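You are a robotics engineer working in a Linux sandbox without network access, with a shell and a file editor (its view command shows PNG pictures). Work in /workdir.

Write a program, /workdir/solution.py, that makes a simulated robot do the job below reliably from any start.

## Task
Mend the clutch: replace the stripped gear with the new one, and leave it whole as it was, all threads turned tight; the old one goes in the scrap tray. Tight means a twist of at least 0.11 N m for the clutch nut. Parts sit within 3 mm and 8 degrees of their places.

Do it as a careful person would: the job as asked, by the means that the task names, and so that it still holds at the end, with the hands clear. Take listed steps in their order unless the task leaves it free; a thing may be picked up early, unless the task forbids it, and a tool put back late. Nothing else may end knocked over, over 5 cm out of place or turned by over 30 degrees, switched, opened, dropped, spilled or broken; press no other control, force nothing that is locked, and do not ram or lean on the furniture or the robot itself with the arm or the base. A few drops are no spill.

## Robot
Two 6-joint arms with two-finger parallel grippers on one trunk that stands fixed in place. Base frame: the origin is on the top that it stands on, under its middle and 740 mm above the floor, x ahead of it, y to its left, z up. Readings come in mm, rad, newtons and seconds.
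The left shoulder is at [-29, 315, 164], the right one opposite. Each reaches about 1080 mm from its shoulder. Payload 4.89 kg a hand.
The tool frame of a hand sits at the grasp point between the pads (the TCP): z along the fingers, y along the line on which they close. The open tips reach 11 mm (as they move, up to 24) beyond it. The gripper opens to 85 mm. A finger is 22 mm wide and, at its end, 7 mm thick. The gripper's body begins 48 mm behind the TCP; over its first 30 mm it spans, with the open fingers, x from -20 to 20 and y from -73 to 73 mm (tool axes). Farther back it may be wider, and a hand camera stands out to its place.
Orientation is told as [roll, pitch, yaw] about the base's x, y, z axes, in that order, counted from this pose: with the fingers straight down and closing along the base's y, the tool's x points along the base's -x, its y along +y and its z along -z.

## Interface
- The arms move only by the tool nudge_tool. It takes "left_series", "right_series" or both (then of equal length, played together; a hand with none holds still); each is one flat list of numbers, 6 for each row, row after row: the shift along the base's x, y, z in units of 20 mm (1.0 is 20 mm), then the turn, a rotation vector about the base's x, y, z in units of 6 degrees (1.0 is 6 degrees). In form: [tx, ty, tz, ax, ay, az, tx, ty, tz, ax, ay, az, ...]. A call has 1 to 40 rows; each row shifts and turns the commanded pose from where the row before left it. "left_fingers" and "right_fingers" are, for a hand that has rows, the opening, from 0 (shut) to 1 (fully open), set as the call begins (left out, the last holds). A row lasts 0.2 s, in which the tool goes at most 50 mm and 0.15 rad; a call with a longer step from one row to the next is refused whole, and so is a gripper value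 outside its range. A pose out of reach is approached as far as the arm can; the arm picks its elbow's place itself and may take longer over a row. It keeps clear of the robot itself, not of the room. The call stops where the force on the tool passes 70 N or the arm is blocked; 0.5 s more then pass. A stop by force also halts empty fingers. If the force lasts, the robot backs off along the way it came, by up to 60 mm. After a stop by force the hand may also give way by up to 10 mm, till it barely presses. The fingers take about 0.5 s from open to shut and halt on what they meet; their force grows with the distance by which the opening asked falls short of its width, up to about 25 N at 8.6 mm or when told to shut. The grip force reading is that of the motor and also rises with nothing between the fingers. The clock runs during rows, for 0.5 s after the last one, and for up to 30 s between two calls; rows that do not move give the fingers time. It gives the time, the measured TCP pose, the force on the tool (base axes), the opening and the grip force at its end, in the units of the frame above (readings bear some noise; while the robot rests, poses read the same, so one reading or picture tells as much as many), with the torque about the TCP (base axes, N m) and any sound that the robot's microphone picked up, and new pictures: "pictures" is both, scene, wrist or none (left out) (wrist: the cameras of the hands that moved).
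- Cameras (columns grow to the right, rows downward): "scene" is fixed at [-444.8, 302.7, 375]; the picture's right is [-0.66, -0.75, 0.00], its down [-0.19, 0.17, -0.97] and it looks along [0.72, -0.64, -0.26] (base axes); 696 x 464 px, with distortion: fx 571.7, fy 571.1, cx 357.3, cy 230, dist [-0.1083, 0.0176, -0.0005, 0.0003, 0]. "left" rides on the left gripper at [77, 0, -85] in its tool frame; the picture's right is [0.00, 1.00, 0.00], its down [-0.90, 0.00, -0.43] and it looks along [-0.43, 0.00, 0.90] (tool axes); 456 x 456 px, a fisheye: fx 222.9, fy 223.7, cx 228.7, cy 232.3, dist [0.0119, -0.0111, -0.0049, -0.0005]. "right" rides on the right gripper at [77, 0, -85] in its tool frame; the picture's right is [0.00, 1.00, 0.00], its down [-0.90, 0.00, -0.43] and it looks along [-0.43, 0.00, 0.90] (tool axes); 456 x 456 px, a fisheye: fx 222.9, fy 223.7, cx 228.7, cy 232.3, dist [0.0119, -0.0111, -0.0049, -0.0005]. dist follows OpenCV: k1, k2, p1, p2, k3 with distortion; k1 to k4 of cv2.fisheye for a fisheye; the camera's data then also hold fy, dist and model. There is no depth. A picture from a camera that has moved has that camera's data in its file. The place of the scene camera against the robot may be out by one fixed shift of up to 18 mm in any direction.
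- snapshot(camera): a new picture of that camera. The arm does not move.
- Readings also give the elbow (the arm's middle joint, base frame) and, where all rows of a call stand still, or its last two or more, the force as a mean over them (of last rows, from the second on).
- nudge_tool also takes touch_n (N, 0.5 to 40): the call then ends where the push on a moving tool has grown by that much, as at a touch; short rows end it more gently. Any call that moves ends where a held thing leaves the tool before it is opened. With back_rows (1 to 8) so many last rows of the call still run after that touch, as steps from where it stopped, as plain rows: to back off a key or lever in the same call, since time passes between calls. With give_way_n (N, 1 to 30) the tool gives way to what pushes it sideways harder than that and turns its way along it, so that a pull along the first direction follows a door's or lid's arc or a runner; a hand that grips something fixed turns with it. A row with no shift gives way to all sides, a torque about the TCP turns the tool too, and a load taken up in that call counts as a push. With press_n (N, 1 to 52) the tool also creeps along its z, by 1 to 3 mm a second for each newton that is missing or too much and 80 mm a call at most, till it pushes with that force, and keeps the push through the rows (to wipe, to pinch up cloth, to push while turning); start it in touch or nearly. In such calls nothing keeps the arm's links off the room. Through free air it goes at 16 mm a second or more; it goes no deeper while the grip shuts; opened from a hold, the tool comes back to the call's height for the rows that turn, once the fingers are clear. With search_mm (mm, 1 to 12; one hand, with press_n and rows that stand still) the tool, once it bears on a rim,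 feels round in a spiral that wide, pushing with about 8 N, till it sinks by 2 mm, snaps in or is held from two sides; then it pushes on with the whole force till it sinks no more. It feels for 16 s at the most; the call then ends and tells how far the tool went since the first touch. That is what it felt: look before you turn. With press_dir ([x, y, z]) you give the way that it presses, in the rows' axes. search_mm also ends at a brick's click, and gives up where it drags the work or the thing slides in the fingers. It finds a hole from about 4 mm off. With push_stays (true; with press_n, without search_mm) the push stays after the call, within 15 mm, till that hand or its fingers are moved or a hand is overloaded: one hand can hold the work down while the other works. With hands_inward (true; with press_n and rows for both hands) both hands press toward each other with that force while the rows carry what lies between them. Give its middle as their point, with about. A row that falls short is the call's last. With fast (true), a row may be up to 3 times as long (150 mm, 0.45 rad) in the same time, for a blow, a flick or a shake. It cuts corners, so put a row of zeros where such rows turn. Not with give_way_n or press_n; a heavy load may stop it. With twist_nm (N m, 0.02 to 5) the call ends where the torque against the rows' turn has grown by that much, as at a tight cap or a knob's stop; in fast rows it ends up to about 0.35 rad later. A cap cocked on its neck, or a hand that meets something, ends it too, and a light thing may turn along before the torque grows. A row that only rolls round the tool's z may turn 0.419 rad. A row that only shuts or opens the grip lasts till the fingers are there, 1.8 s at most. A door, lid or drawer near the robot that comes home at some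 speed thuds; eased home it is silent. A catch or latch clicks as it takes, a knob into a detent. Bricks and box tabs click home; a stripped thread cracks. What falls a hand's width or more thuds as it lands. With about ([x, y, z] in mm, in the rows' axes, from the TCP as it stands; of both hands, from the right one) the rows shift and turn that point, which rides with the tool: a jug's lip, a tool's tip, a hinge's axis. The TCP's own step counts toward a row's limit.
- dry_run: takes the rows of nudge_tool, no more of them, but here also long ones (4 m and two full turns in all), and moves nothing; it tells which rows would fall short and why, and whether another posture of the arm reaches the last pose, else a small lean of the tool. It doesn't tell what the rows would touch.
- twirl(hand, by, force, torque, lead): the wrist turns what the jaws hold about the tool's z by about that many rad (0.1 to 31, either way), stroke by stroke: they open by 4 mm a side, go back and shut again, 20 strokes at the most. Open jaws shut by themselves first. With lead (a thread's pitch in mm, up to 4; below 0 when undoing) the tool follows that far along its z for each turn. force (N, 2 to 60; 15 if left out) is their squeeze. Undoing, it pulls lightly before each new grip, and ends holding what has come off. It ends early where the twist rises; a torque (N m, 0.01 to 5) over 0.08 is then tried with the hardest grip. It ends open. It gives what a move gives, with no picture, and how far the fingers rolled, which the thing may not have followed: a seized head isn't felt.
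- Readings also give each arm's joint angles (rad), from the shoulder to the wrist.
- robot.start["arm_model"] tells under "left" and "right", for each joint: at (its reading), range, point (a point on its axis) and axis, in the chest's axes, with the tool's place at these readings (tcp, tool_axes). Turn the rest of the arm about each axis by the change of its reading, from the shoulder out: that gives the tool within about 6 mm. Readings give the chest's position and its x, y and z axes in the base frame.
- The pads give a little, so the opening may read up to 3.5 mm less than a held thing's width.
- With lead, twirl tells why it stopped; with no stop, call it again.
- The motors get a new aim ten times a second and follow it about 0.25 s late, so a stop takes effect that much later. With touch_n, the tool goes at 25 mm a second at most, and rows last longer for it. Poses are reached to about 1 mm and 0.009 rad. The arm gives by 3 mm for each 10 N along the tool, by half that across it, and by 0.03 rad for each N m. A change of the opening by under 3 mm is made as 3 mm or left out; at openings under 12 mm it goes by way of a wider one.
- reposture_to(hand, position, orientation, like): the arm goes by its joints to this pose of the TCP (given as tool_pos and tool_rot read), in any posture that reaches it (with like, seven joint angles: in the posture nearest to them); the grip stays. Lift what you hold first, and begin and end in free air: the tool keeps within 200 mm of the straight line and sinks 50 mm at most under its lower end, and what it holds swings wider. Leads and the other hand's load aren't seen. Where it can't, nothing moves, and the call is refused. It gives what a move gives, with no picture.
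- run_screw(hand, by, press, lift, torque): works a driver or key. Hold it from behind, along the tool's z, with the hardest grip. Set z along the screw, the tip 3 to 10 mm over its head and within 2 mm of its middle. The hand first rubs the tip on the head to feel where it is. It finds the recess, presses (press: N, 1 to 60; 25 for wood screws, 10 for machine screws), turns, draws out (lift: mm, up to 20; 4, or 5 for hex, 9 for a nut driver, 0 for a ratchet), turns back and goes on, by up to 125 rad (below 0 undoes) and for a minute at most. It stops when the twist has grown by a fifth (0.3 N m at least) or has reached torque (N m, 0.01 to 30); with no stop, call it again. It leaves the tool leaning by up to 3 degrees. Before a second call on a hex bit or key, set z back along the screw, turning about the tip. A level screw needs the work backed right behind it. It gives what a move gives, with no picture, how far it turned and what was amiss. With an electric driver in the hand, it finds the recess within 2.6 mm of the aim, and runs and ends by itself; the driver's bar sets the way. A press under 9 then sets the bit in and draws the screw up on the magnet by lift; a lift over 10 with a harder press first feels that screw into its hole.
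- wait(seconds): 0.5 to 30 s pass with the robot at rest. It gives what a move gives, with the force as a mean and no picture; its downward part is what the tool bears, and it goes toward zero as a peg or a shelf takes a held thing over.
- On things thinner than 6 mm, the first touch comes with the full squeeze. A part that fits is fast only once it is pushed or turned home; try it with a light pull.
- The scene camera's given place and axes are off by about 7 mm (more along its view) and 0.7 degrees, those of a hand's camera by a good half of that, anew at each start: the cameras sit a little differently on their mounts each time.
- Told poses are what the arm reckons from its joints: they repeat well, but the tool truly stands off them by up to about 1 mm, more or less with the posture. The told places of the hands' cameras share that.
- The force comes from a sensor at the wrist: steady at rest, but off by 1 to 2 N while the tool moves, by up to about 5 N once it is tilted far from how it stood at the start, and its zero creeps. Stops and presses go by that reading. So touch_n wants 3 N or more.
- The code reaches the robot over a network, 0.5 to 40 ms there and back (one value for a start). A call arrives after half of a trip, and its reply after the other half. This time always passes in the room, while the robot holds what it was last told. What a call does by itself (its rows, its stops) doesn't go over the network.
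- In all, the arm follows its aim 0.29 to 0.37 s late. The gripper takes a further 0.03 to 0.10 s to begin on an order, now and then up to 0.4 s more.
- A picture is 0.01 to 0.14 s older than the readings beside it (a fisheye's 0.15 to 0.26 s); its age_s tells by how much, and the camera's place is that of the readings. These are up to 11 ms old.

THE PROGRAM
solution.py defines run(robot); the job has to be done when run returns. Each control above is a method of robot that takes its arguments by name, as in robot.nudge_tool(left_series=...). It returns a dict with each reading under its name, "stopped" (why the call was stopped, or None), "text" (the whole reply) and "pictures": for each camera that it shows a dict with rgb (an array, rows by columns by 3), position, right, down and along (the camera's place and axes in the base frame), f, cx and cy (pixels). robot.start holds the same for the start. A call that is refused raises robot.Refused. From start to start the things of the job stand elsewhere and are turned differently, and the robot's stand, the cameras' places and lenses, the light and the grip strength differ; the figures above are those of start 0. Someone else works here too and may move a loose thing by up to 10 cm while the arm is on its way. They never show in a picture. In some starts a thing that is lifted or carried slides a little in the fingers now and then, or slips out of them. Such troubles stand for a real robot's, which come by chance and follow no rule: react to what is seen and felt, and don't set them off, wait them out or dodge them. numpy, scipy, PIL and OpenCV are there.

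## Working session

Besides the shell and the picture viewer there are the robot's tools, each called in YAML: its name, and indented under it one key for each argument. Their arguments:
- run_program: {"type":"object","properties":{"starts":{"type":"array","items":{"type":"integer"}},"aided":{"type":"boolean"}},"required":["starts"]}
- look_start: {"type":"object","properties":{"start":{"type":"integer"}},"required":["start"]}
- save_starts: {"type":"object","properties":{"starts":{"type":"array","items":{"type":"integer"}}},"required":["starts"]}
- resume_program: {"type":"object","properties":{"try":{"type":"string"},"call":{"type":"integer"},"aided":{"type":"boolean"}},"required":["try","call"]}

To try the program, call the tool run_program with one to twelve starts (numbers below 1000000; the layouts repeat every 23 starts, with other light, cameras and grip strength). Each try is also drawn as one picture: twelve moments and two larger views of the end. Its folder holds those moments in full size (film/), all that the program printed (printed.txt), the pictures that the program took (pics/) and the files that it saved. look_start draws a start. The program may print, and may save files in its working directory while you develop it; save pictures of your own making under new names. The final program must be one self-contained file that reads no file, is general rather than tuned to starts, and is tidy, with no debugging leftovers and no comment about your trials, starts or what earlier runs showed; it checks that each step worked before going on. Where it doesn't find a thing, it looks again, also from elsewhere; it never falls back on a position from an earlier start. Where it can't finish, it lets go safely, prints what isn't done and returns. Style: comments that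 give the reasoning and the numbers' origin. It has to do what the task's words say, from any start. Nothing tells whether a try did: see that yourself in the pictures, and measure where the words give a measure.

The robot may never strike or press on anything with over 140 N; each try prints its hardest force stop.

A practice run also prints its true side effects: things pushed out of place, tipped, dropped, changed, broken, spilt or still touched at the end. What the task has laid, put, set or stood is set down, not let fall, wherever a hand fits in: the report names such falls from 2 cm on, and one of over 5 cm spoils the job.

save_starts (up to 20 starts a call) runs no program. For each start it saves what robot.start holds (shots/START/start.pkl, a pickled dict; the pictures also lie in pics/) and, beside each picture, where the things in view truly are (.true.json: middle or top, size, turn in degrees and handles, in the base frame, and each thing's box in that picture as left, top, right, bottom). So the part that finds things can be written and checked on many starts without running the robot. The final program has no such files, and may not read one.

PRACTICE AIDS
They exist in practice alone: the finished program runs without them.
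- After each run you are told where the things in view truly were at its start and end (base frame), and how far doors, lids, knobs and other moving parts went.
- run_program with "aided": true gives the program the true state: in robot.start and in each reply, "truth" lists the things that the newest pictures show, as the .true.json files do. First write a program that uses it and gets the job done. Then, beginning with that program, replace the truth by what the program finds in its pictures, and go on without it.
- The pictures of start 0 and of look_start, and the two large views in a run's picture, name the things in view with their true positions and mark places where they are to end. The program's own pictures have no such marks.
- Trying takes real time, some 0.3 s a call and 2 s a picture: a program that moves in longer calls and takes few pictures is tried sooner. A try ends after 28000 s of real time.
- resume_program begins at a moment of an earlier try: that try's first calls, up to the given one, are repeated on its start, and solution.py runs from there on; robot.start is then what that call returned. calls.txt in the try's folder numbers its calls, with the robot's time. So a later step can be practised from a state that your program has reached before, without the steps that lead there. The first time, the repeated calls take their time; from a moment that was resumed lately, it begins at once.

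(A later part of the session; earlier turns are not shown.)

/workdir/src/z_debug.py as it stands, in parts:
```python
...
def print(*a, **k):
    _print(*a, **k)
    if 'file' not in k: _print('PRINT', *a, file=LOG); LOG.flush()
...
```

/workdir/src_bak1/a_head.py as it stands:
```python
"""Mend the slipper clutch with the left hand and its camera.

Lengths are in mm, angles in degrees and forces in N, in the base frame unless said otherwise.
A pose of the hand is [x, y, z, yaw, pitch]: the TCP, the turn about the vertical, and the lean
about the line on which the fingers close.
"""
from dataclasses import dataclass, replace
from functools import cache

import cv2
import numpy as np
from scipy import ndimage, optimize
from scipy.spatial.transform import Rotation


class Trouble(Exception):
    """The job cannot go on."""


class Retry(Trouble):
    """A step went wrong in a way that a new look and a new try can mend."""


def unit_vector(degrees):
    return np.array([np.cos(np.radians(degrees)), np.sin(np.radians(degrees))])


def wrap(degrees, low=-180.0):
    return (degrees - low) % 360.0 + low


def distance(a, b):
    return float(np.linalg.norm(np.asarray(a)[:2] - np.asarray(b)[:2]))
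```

```bash
cd /workdir && cat runs/035_start76/calls.txt; ls runs/035_start76 runs/035_start76/film; python - <<'E'
import pickle,glob,numpy as np
for s in sorted(glob.glob('shots/*/start.pkl'),key=lambda s:int(s.split('/')[1]))[:26]:
    d=pickle.load(open(s,'rb')); print(s.split('/')[1],np.round(d['right_tool_pos']),np.round(d['right_tool_rot'],2),np.round(d['left_tool_pos']),end=' | ')
E
```

```text
1 2.6 s nudge_tool
2 3.9 s nudge_tool
runs/035_start76:
calls.txt
film
film.png
log.txt
pics
printed.txt
solution.py

runs/035_start76/film:
00_0s.png
01_0s.png
02_0s.png
03_0s.png
04_0s.png
05_0s.png
06_4s.png
07_4s.png
08_4s.png
09_4s.png
10_4s.png
11_4s.png
0 [ 464. -570.  282.] [-0. -0.  0.] [387. -32. 344.] | 1 [ 300. -773.  270.] [-0. -0.  0.] [385. -52. 344.] | 2 [ 426. -556.  268.] [ 0. -0.  0.] [389.  -8. 343.] | 3 [ 421. -617.  273.] [ 0. -0.  0.] [387. -33. 303.] | 4 [ 425. -502.  353.] [-0. -0.  0.] [389.  -5. 358.] | 5 [ 420. -548.  296.] [0. 0. 0.] [384. -52. 350.] | 6 [ 485. -580.  273.] [-0.  0.  0.] [387. -27. 367.] | 7 [ 403. -554.  334.] [-0. -0.  0.] [388. -22. 334.] | 8 [ 420. -486.  301.] [0. 0. 0.] [385. -53. 291.] | 9 [ 387. -406.  277.] [0. 0. 0.] [382. -72. 345.] | 10 [ 388. -572.  270.] [0. 0. 0.] [386. -43. 300.] | 11 [ 413. -591.  324.] [-0. -0. -0.] [387. -35. 353.] | 12 [ 387. -406.  289.] [0. 0. 0.] [388.  -3. 359.] | 13 [ 445. -461.  275.] [0. 0. 0.] [385. -49. 327.] | 14 [ 438. -479.  356.] [ 0.  0. -0.] [388.  -6. 263.] | 15 [ 399. -546.  362.] [0. 0. 0.] [466. -88. 291.] | 16 [ 436. -506.  338.] [-0.  0.  0.] [466. -91. 324.] | 17 [ 408. -490.  313.] [-0. -0.  0.] [467. -88. 345.] | 18 [ 424. -535.  294.] [-0. -0.  0.] [382. -64. 336.] | 19 [ 386. -407.  287.] [0. 0. 0.] [384. -60. 353.] | 20 [ 360. -430.  297.] [0. 0. 0.] [388. -22.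 349.] | 21 [ 440. -647.  342.] [ 0. -0.  0.] [388.   0. 356.] | 22 [ 448. -596.  277.] [0. 0. 0.] [388. -20. 276.] | 23 [ 313. -785.  263.] [0. 0. 0.] [475. -10. 332.] | 24 [ 366. -425.  328.] [0. 0. 0.] [387. -39. 361.] | 25 [ 372. -482.  369.] [-0.  0.  0.] [468. -79. 363.] | 
```

View /workdir/runs/035_start76/film.png

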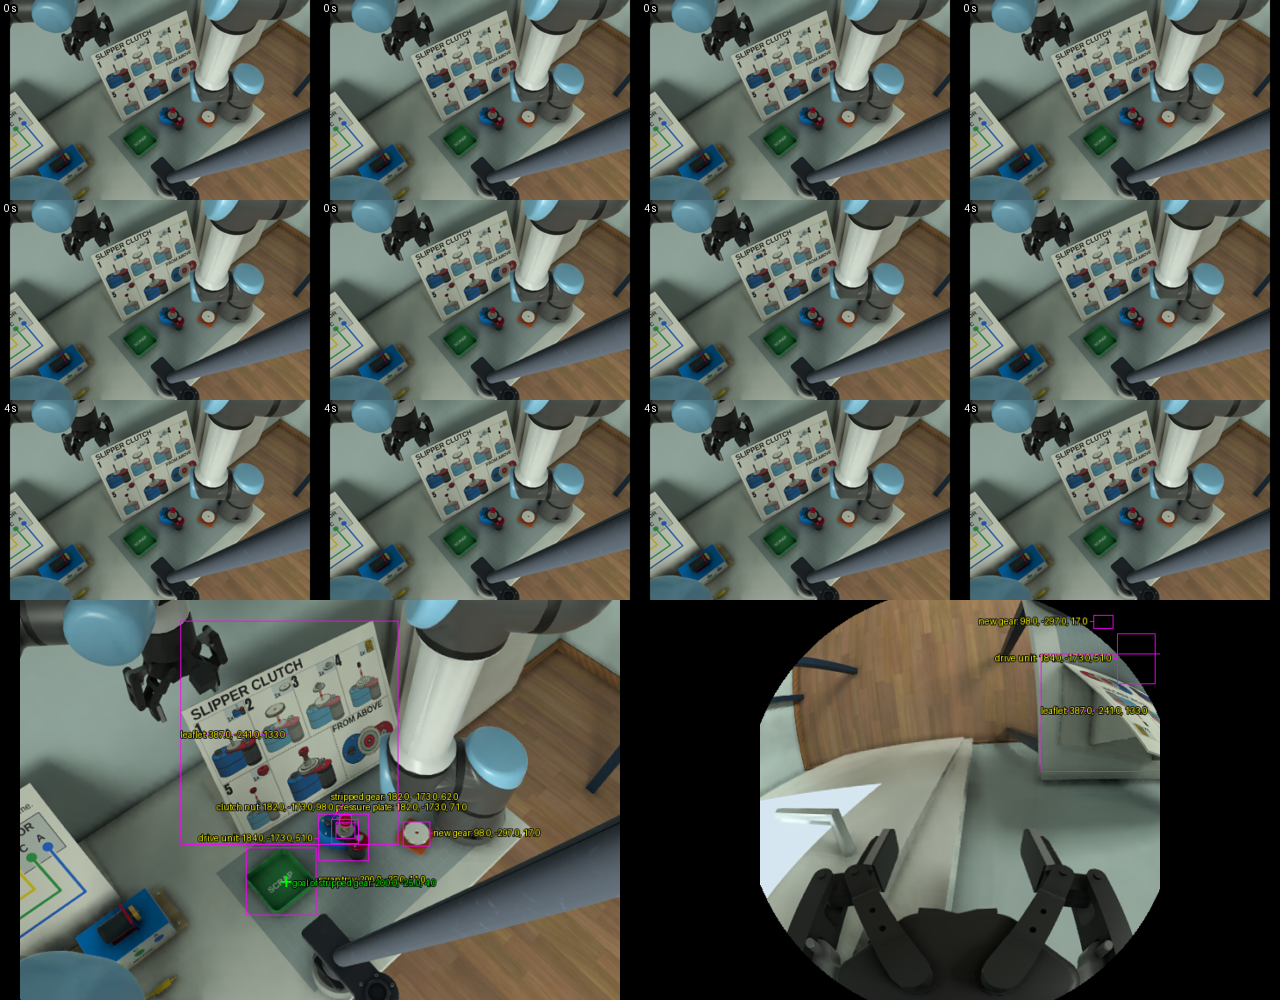

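save_starts:
  starts: [76,79,53,56,30,33]

```text
shots/76: start.pkl, pics/000_scene.true.json, pics/000_right.true.json, pics/000_left.true.json
shots/79: start.pkl, pics/000_scene.true.json, pics/000_right.true.json, pics/000_left.true.json
shots/53: start.pkl, pics/000_scene.true.json, pics/000_right.true.json, pics/000_left.true.json
shots/56: start.pkl, pics/000_scene.true.json, pics/000_right.true.json, pics/000_left.true.json
shots/30: start.pkl, pics/000_scene.true.json, pics/000_right.true.json, pics/000_left.true.json
shots/33: start.pkl, pics/000_scene.true.json, pics/000_right.true.json, pics/000_left.true.json
```

```bash
cd /workdir && python - <<'E'
import pickle,glob,numpy as np,cv2
ims=[]
for s in (76,79,53,56,30,33):
    d=pickle.load(open(f'shots/{s}/start.pkl','rb')); print(s,np.round(d['right_tool_pos']),np.round(d['right_joint angles'],2),np.round(d['right_elbow']),np.round(d['left_tool_pos']))
for s in (76,79):
    d=pickle.load(open(f'shots/{s}/start.pkl','rb'))
    ims.append(np.hstack([d['pictures']['scene']['rgb'][:456],d['pictures']['right']['rgb']])[:,:,::-1])
cv2.imwrite('v/s1.png',np.vstack(ims))
E
```

```text
76 [ 488. -598.  307.] [-0.69 -0.11  0.    1.78  1.66  1.57 -0.69] [  29. -385.  586.] [388. -28. 364.]
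79 [ 443. -471.  270.] [-0.48 -0.3   0.    2.02  1.72  1.57 -0.49] [ -48. -355.  570.] [381. -75. 371.]
53 [ 422. -587.  314.] [-0.78 -0.28  0.    1.89  1.61  1.57 -0.77] [ -18. -334.  573.] [386. -34. 351.]
56 [ 421. -568.  369.] [-0.74 -0.3   0.    1.76  1.47  1.57 -0.74] [ -27. -331.  570.] [389.  -5. 317.]
30 [ 383. -410.  265.] [-0.4  -0.48  0.    2.14  1.66  1.57 -0.4 ] [-119. -337.  540.] [475. -11. 326.]
33 [ 410. -471.  277.] [-0.53 -0.39  0.    2.06  1.67  1.57 -0.53] [ -76. -332.  557.] [385. -48. 317.]
```

View /workdir/v/s1.png

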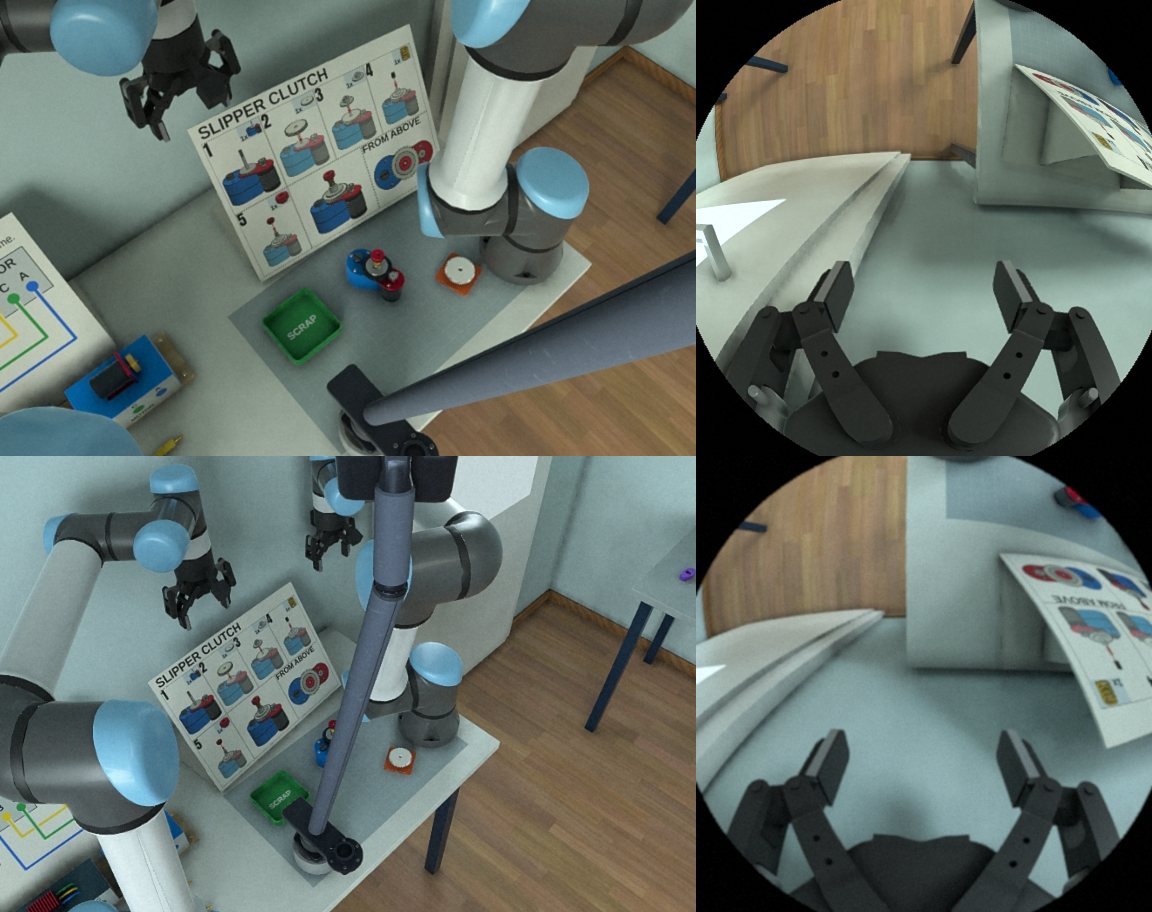

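```bash
cd /workdir && cat mk.sh && wc -l src/*.py && cat src/a_head.py src/b_hand.py
```

```text
#!/bin/bash
# mk.sh aid|dev|final
cd /workdir
case $1 in
 aid) cat src/a_head.py src/b_hand.py src/c_aid.py src/d_job.py src/z_debug.py > solution.py;;
 dev) cat src/a_head.py src/b_hand.py src/c_eye.py src/d_job.py src/z_debug.py > solution.py;;
 final) cat src/a_head.py src/b_hand.py src/c_eye.py src/d_job.py > solution.py;;
esac
python -c "import ast;ast.parse(open('solution.py').read())"
   41 src/a_head.py
  227 src/b_hand.py
   73 src/c_aid.py
  436 src/c_eye.py
  688 src/d_job.py
   14 src/t_hid.py
    2 src/t_mount.py
   14 src/t_reach.py
   29 src/t_slide.py
   32 src/t_tip.py
   65 src/z_debug.py
 1621 total
"""Mend the slipper clutch with the left hand and its camera.

The clutch is a stack on the upright shaft of a loose drive unit: gear, pressure plate, spring and
nut. The hand undoes the nut, lays nut, spring and plate aside, sets the stripped gear in the tray,
stacks the new gear and the rest as the leaflet shows, and turns the nut tight. Each thing is
measured anew just before it is touched, and each step is confirmed by grip width, touch or twist.

Lengths are in mm, angles in degrees and forces in N, in the base frame unless said otherwise.
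A pose of the hand is [x, y, z, yaw, pitch]: the TCP, the turn about the vertical, and the lean
about the line on which the fingers close.
"""
from dataclasses import dataclass, replace
from functools import cache
from itertools import product

import cv2
import numpy as np
from scipy import ndimage, optimize
from scipy.spatial.transform import Rotation


class Trouble(Exception):
    """The job cannot go on."""


class Retry(Trouble):
    """A step went wrong in a way that a new look and a new try can mend."""


def unit_vector(degrees):
    return np.array([np.cos(np.radians(degrees)), np.sin(np.radians(degrees))])


def wrap(degrees, low=-180.0):
    return (degrees - low) % 360.0 + low


def distance(a, b):
    return float(np.linalg.norm(np.asarray(a)[:2] - np.asarray(b)[:2]))


# ---------------------------------------------------------------------------------------------
# The hands
# ---------------------------------------------------------------------------------------------

FINGERS_DOWN = np.diag([-1.0, 1.0, -1.0])
ROW_UNITS = np.array([20.0, 20.0, 20.0, 6.0, 6.0, 6.0])
STILL = [[0.0] * 6]
# The last joint reads the first joint (52 to 86 degrees over the mat) plus the yaw, and ends at
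# 175 degrees either way. That leaves these yaws with 5 degrees to spare.
YAW_MIN, YAW_MAX = -220.0, 80.0
TRAVEL_Z = 152.0                      # a carried part passes 15 mm over the loosened nut
CLEAR_Z = 330.0                       # the fingertips pass 40 mm over the leaflet
OPEN_PLACE = (200.0, -170.0, 220.0)   # far enough from the mast and the right arm for any yaw


def attitude(yaw, pitch=0.0):
    return Rotation.from_euler("xyz", [0.0, pitch, yaw], degrees=True).as_matrix() @ FINGERS_DOWN


def tip_reach(opening):
    """How far the fingertips stand beyond the TCP; they swing back on an arc as they open."""
    return float(np.interp(opening, [0, 22, 36, 49, 60, 85], [23.8, 24.0, 23.0, 21.0, 19.0, 10.8]))


def raised(pose, by):
    return np.asarray(pose, float) + [0.0, 0.0, by, 0.0, 0.0]


def roll_rows(degrees, step=23.0):
    """Rows that turn the upright hand about its own axis, which may go by up to 24 degrees a row."""
    count = int(abs(degrees) / step) + 1
    return [[0.0, 0.0, 0.0, 0.0, 0.0, degrees / count]] * count


@cache
def hand_points(opening):
    """Points that fill the fingers, the gripper's body, the wrist and the camera, in the tool frame."""
    tip, half = tip_reach(opening), opening / 2
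    # Spans in x, y and z of one half of the hand, from the gripper's stated sizes, rounded up.
    boxes = [(-11, 11, half, half + 8, tip - 16, tip),         # fingertip
             (-13, 13, half, half + 18, tip - 36, tip - 16),   # finger
             (-20, 20, 0, half + 34, -48, tip - 36),           # knuckles
             (-30, 30, 0, 73, -80, -48),                       # body
             (-40, 40, 0, 45, -200, -80),                      # wrist
             (30, 100, 0, 24, -100, -62)]                      # camera
    points = []
    for box in boxes:
        axes = [np.linspace(a, b, int((b - a) // 8) + 2) for a, b in zip(box[::2], box[1::2])]
        side = np.stack(np.meshgrid(*axes), -1).reshape(-1, 3)
        points += [side, side * [1, -1, 1]]
    return np.vstack(points)


def park_right_arm(robot):
    """Swing the right arm round its base to the rear: at rest it stands over the mat."""
    start = robot.start
    base = np.array(start["arm_model"]["right"]["point"][0][:2])
    here = np.array(start["right_tool_pos"])
    radius = distance(here, base)
    bearing = np.degrees(np.arctan2(here[1] - base[1], here[0] - base[0]))
    # Stretched to 650 mm, the upper arm leans away from the mat. A bearing of -148 degrees keeps
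    # the first joint 10 degrees short of its end.
    count = int(max(abs(bearing + 148) / 3.5, abs(650 - radius) / 30)) + 1
    bearings = np.linspace(bearing, -148.0, count + 1)
    path = np.c_[base + np.linspace(radius, 650.0, count + 1)[:, None] * unit_vector(bearings).T,
                 np.zeros((count + 1, 3)), bearings]
    rise = [[0.0, 0.0, max(CLEAR_Z - here[2], 0.0) / 5, 0.0, 0.0, 0.0]] * 5 + STILL
    rows = np.vstack([rise, np.diff(path, axis=0)]) / ROW_UNITS
    for first in range(0, len(rows), 40):
        reply = robot.nudge_tool(right_series=rows[first:first + 40].ravel().tolist())
        if reply["stopped"]:
            break
    if distance(reply["right_tool_pos"], path[-1]) > 150:
        raise Trouble("the right arm cannot get out of the way")


class Hand:
    """The left hand. Rows shift the commanded pose, which no reading tells, so it is kept here."""

    def __init__(self, robot):
        self.robot = robot
        self.reply = robot.start
        self.held_width = None
        self.take_measured()

    @property
    def position(self):
        return np.array(self.reply["left_tool_pos"], float)

    @property
    def axes(self):
        return Rotation.from_euler("xyz", self.reply["left_tool_rot"]).as_matrix() @ FINGERS_DOWN

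    @property
    def width(self):
        return self.reply["left_grip_width"]

    @property
    def force(self):
        return np.array(self.reply.get("left_mean force", self.reply["left_wrist_force"]), float)

    @property
    def twist(self):
        return self.reply["left_ft_torque"][2]

    @property
    def pose(self):
        _, pitch, yaw = Rotation.from_matrix(self.aim_axes @ FINGERS_DOWN).as_euler("xyz", degrees=True)
        return np.array([*self.aim, wrap(yaw, YAW_MIN - 30), pitch])

    def take_measured(self):
        self.aim, self.aim_axes = self.position, self.axes

    def rows_to(self, poses, step, turn=7.5):
        """Rows through the poses, none longer than step (mm) and turn (degrees)."""
        rows, start, place, axes = [], self.pose, self.aim, self.aim_axes
        for goal in np.array(poses, float).reshape(-1, 5):
            change = goal - start
            count = int(max(np.linalg.norm(change[:3]) / step, np.linalg.norm(change[3:]) / turn)) + 1
            for k in range(1, count + 1):
                pose = start + change * k / count
                new_axes = attitude(*pose[3:])
                turning = Rotation.from_matrix(new_axes @ axes.T).as_rotvec(degrees=True)
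                rows.append([*(pose[:3] - place), *turning])
                place, axes = pose[:3], new_axes
            start = goal
        return rows

    def play(self, rows, opening=None, picture=False, **options):
        """Run rows of mm and degrees. Tells whether a touch or twist that was asked for ended them."""
        if opening is not None:
            options["left_fingers"] = min(opening / 85.0, 1.0)
            self.held_width = None
        rows = np.array(rows, float)
        for first in range(0, len(rows), 40):
            batch = rows[first:first + 40]
            last = first + 40 >= len(rows)
            self.reply = self.robot.nudge_tool(left_series=(batch / ROW_UNITS).ravel().tolist(),
                                               pictures="wrist" if picture and last else "none", **options)
            for row in batch:
                self.aim = self.aim + row[:3]
                self.aim_axes = Rotation.from_rotvec(row[3:], degrees=True).as_matrix() @ self.aim_axes
            stopped = self.reply["stopped"] or ""
            short = "out of reach" in self.reply["text"]
            # Poses are reached to about 1 mm; a larger gap means that the aim is not what was thought.
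            if stopped or short or "press_n" in options or np.linalg.norm(self.position - self.aim) > 1.5:
                self.take_measured()
            if self.held_width is not None and self.width < self.held_width - 2:
                self.held_width = None
                raise Retry("the part slipped out of the fingers")
            if short:
                raise Retry("the arm fell short of its pose")
            if stopped:
                if " asked" in stopped:
                    return True
                raise Retry(f"a move was stopped ({stopped})")
        return False

    def go(self, *poses, step=45.0, **options):
        """Move through the poses, in rows a little under the limits of 50 mm and 8.6 degrees."""
        gentle = self.held_width is not None   # brisk turns shift a part in the fingers
        rows = self.rows_to(poses, min(step, 25.0) if gentle else step, 5.0 if gentle else 7.5)
        return self.play(rows, **options)

    def settle(self, pose, within=0.45):
        """Go to a pose and take out what the readings show to be left of the sideways error."""
        self.go(pose)
        for _ in range(3):
            if distance(self.position, pose) < within:
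                break
            self.aim = self.position
            self.go(pose)

    def feel_down(self, z, step=1.0):
        """Sink to z or to a touch. Rows of 1 mm stop before a held part slides in the fingers."""
        return self.go(raised(self.pose, z - self.aim[2]), step=step, touch_n=3.0)

    def rise(self, z, step=45.0):
        for _ in range(2):   # after a hard press the aim lies well below the hand
            if self.position[2] < z - 3:
                self.go(raised(self.pose, z - self.aim[2]), step=step)

    def fingers(self, opening):
        self.play(STILL * 3, opening=opening)

    def weigh(self):
        """The load that hangs on the hand, plus the sensor's zero."""
        self.play(STILL * 3)
        return -self.force[2]

    def picture(self):
        """The arm lags by up to 0.37 s and the picture by 0.26 s, so rest before taking it."""
        self.play(STILL, picture=True)
        return self.reply["pictures"]["left"]

    def reaches(self, *poses):
        rows = np.array(self.rows_to(poses, step=2000.0, turn=45.0)) / ROW_UNITS
        return "every row is in reach" in self.robot.dry_run(left_series=rows.ravel().tolist())["text"]

    def way_to(self, pose, then=()):
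        """Poses that lead up, across and down to a pose from which `then` can follow, or None."""
        here, pose = self.pose, np.asarray(pose, float)
        if distance(here, pose) < 8 and np.abs(here - pose)[3:].max() < 3:
            ways = [[pose]]
        else:
            up, over = (raised(p, max(TRAVEL_Z - p[2], 0.0)) for p in (here, pose))
            # A hand that leans far over sweeps a wide circle, so it travels upright.
            out, back = ([p] if p[4] < 30 else [p, p * [1, 1, 1, 1, 0]] for p in (up, over))
            detour = [[*OPEN_PLACE, *p[3:]] for p in (out[-1], back[-1])]
            ways = [[*out, *between, *back[::-1], pose] for between in ([], detour)]
        return next((way for way in ways if self.reaches(*way, *then)), None)

    def first_way(self, poses, then=lambda pose: ()):
        """The way to the first of the poses that can be reached; that pose is its last."""
        for pose in poses:
            way = self.way_to(pose, then(np.asarray(pose, float)))
            if way is not None:
                return way
        raise Retry("the arm reaches none of the poses that would do")

    def travel(self, poses, then=lambda pose: (), **options):
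        """Go to the first of the poses that can be reached, and tell which it is."""
        way = self.first_way(poses, then)
        self.go(*way, **options)
        return way[-1]
```

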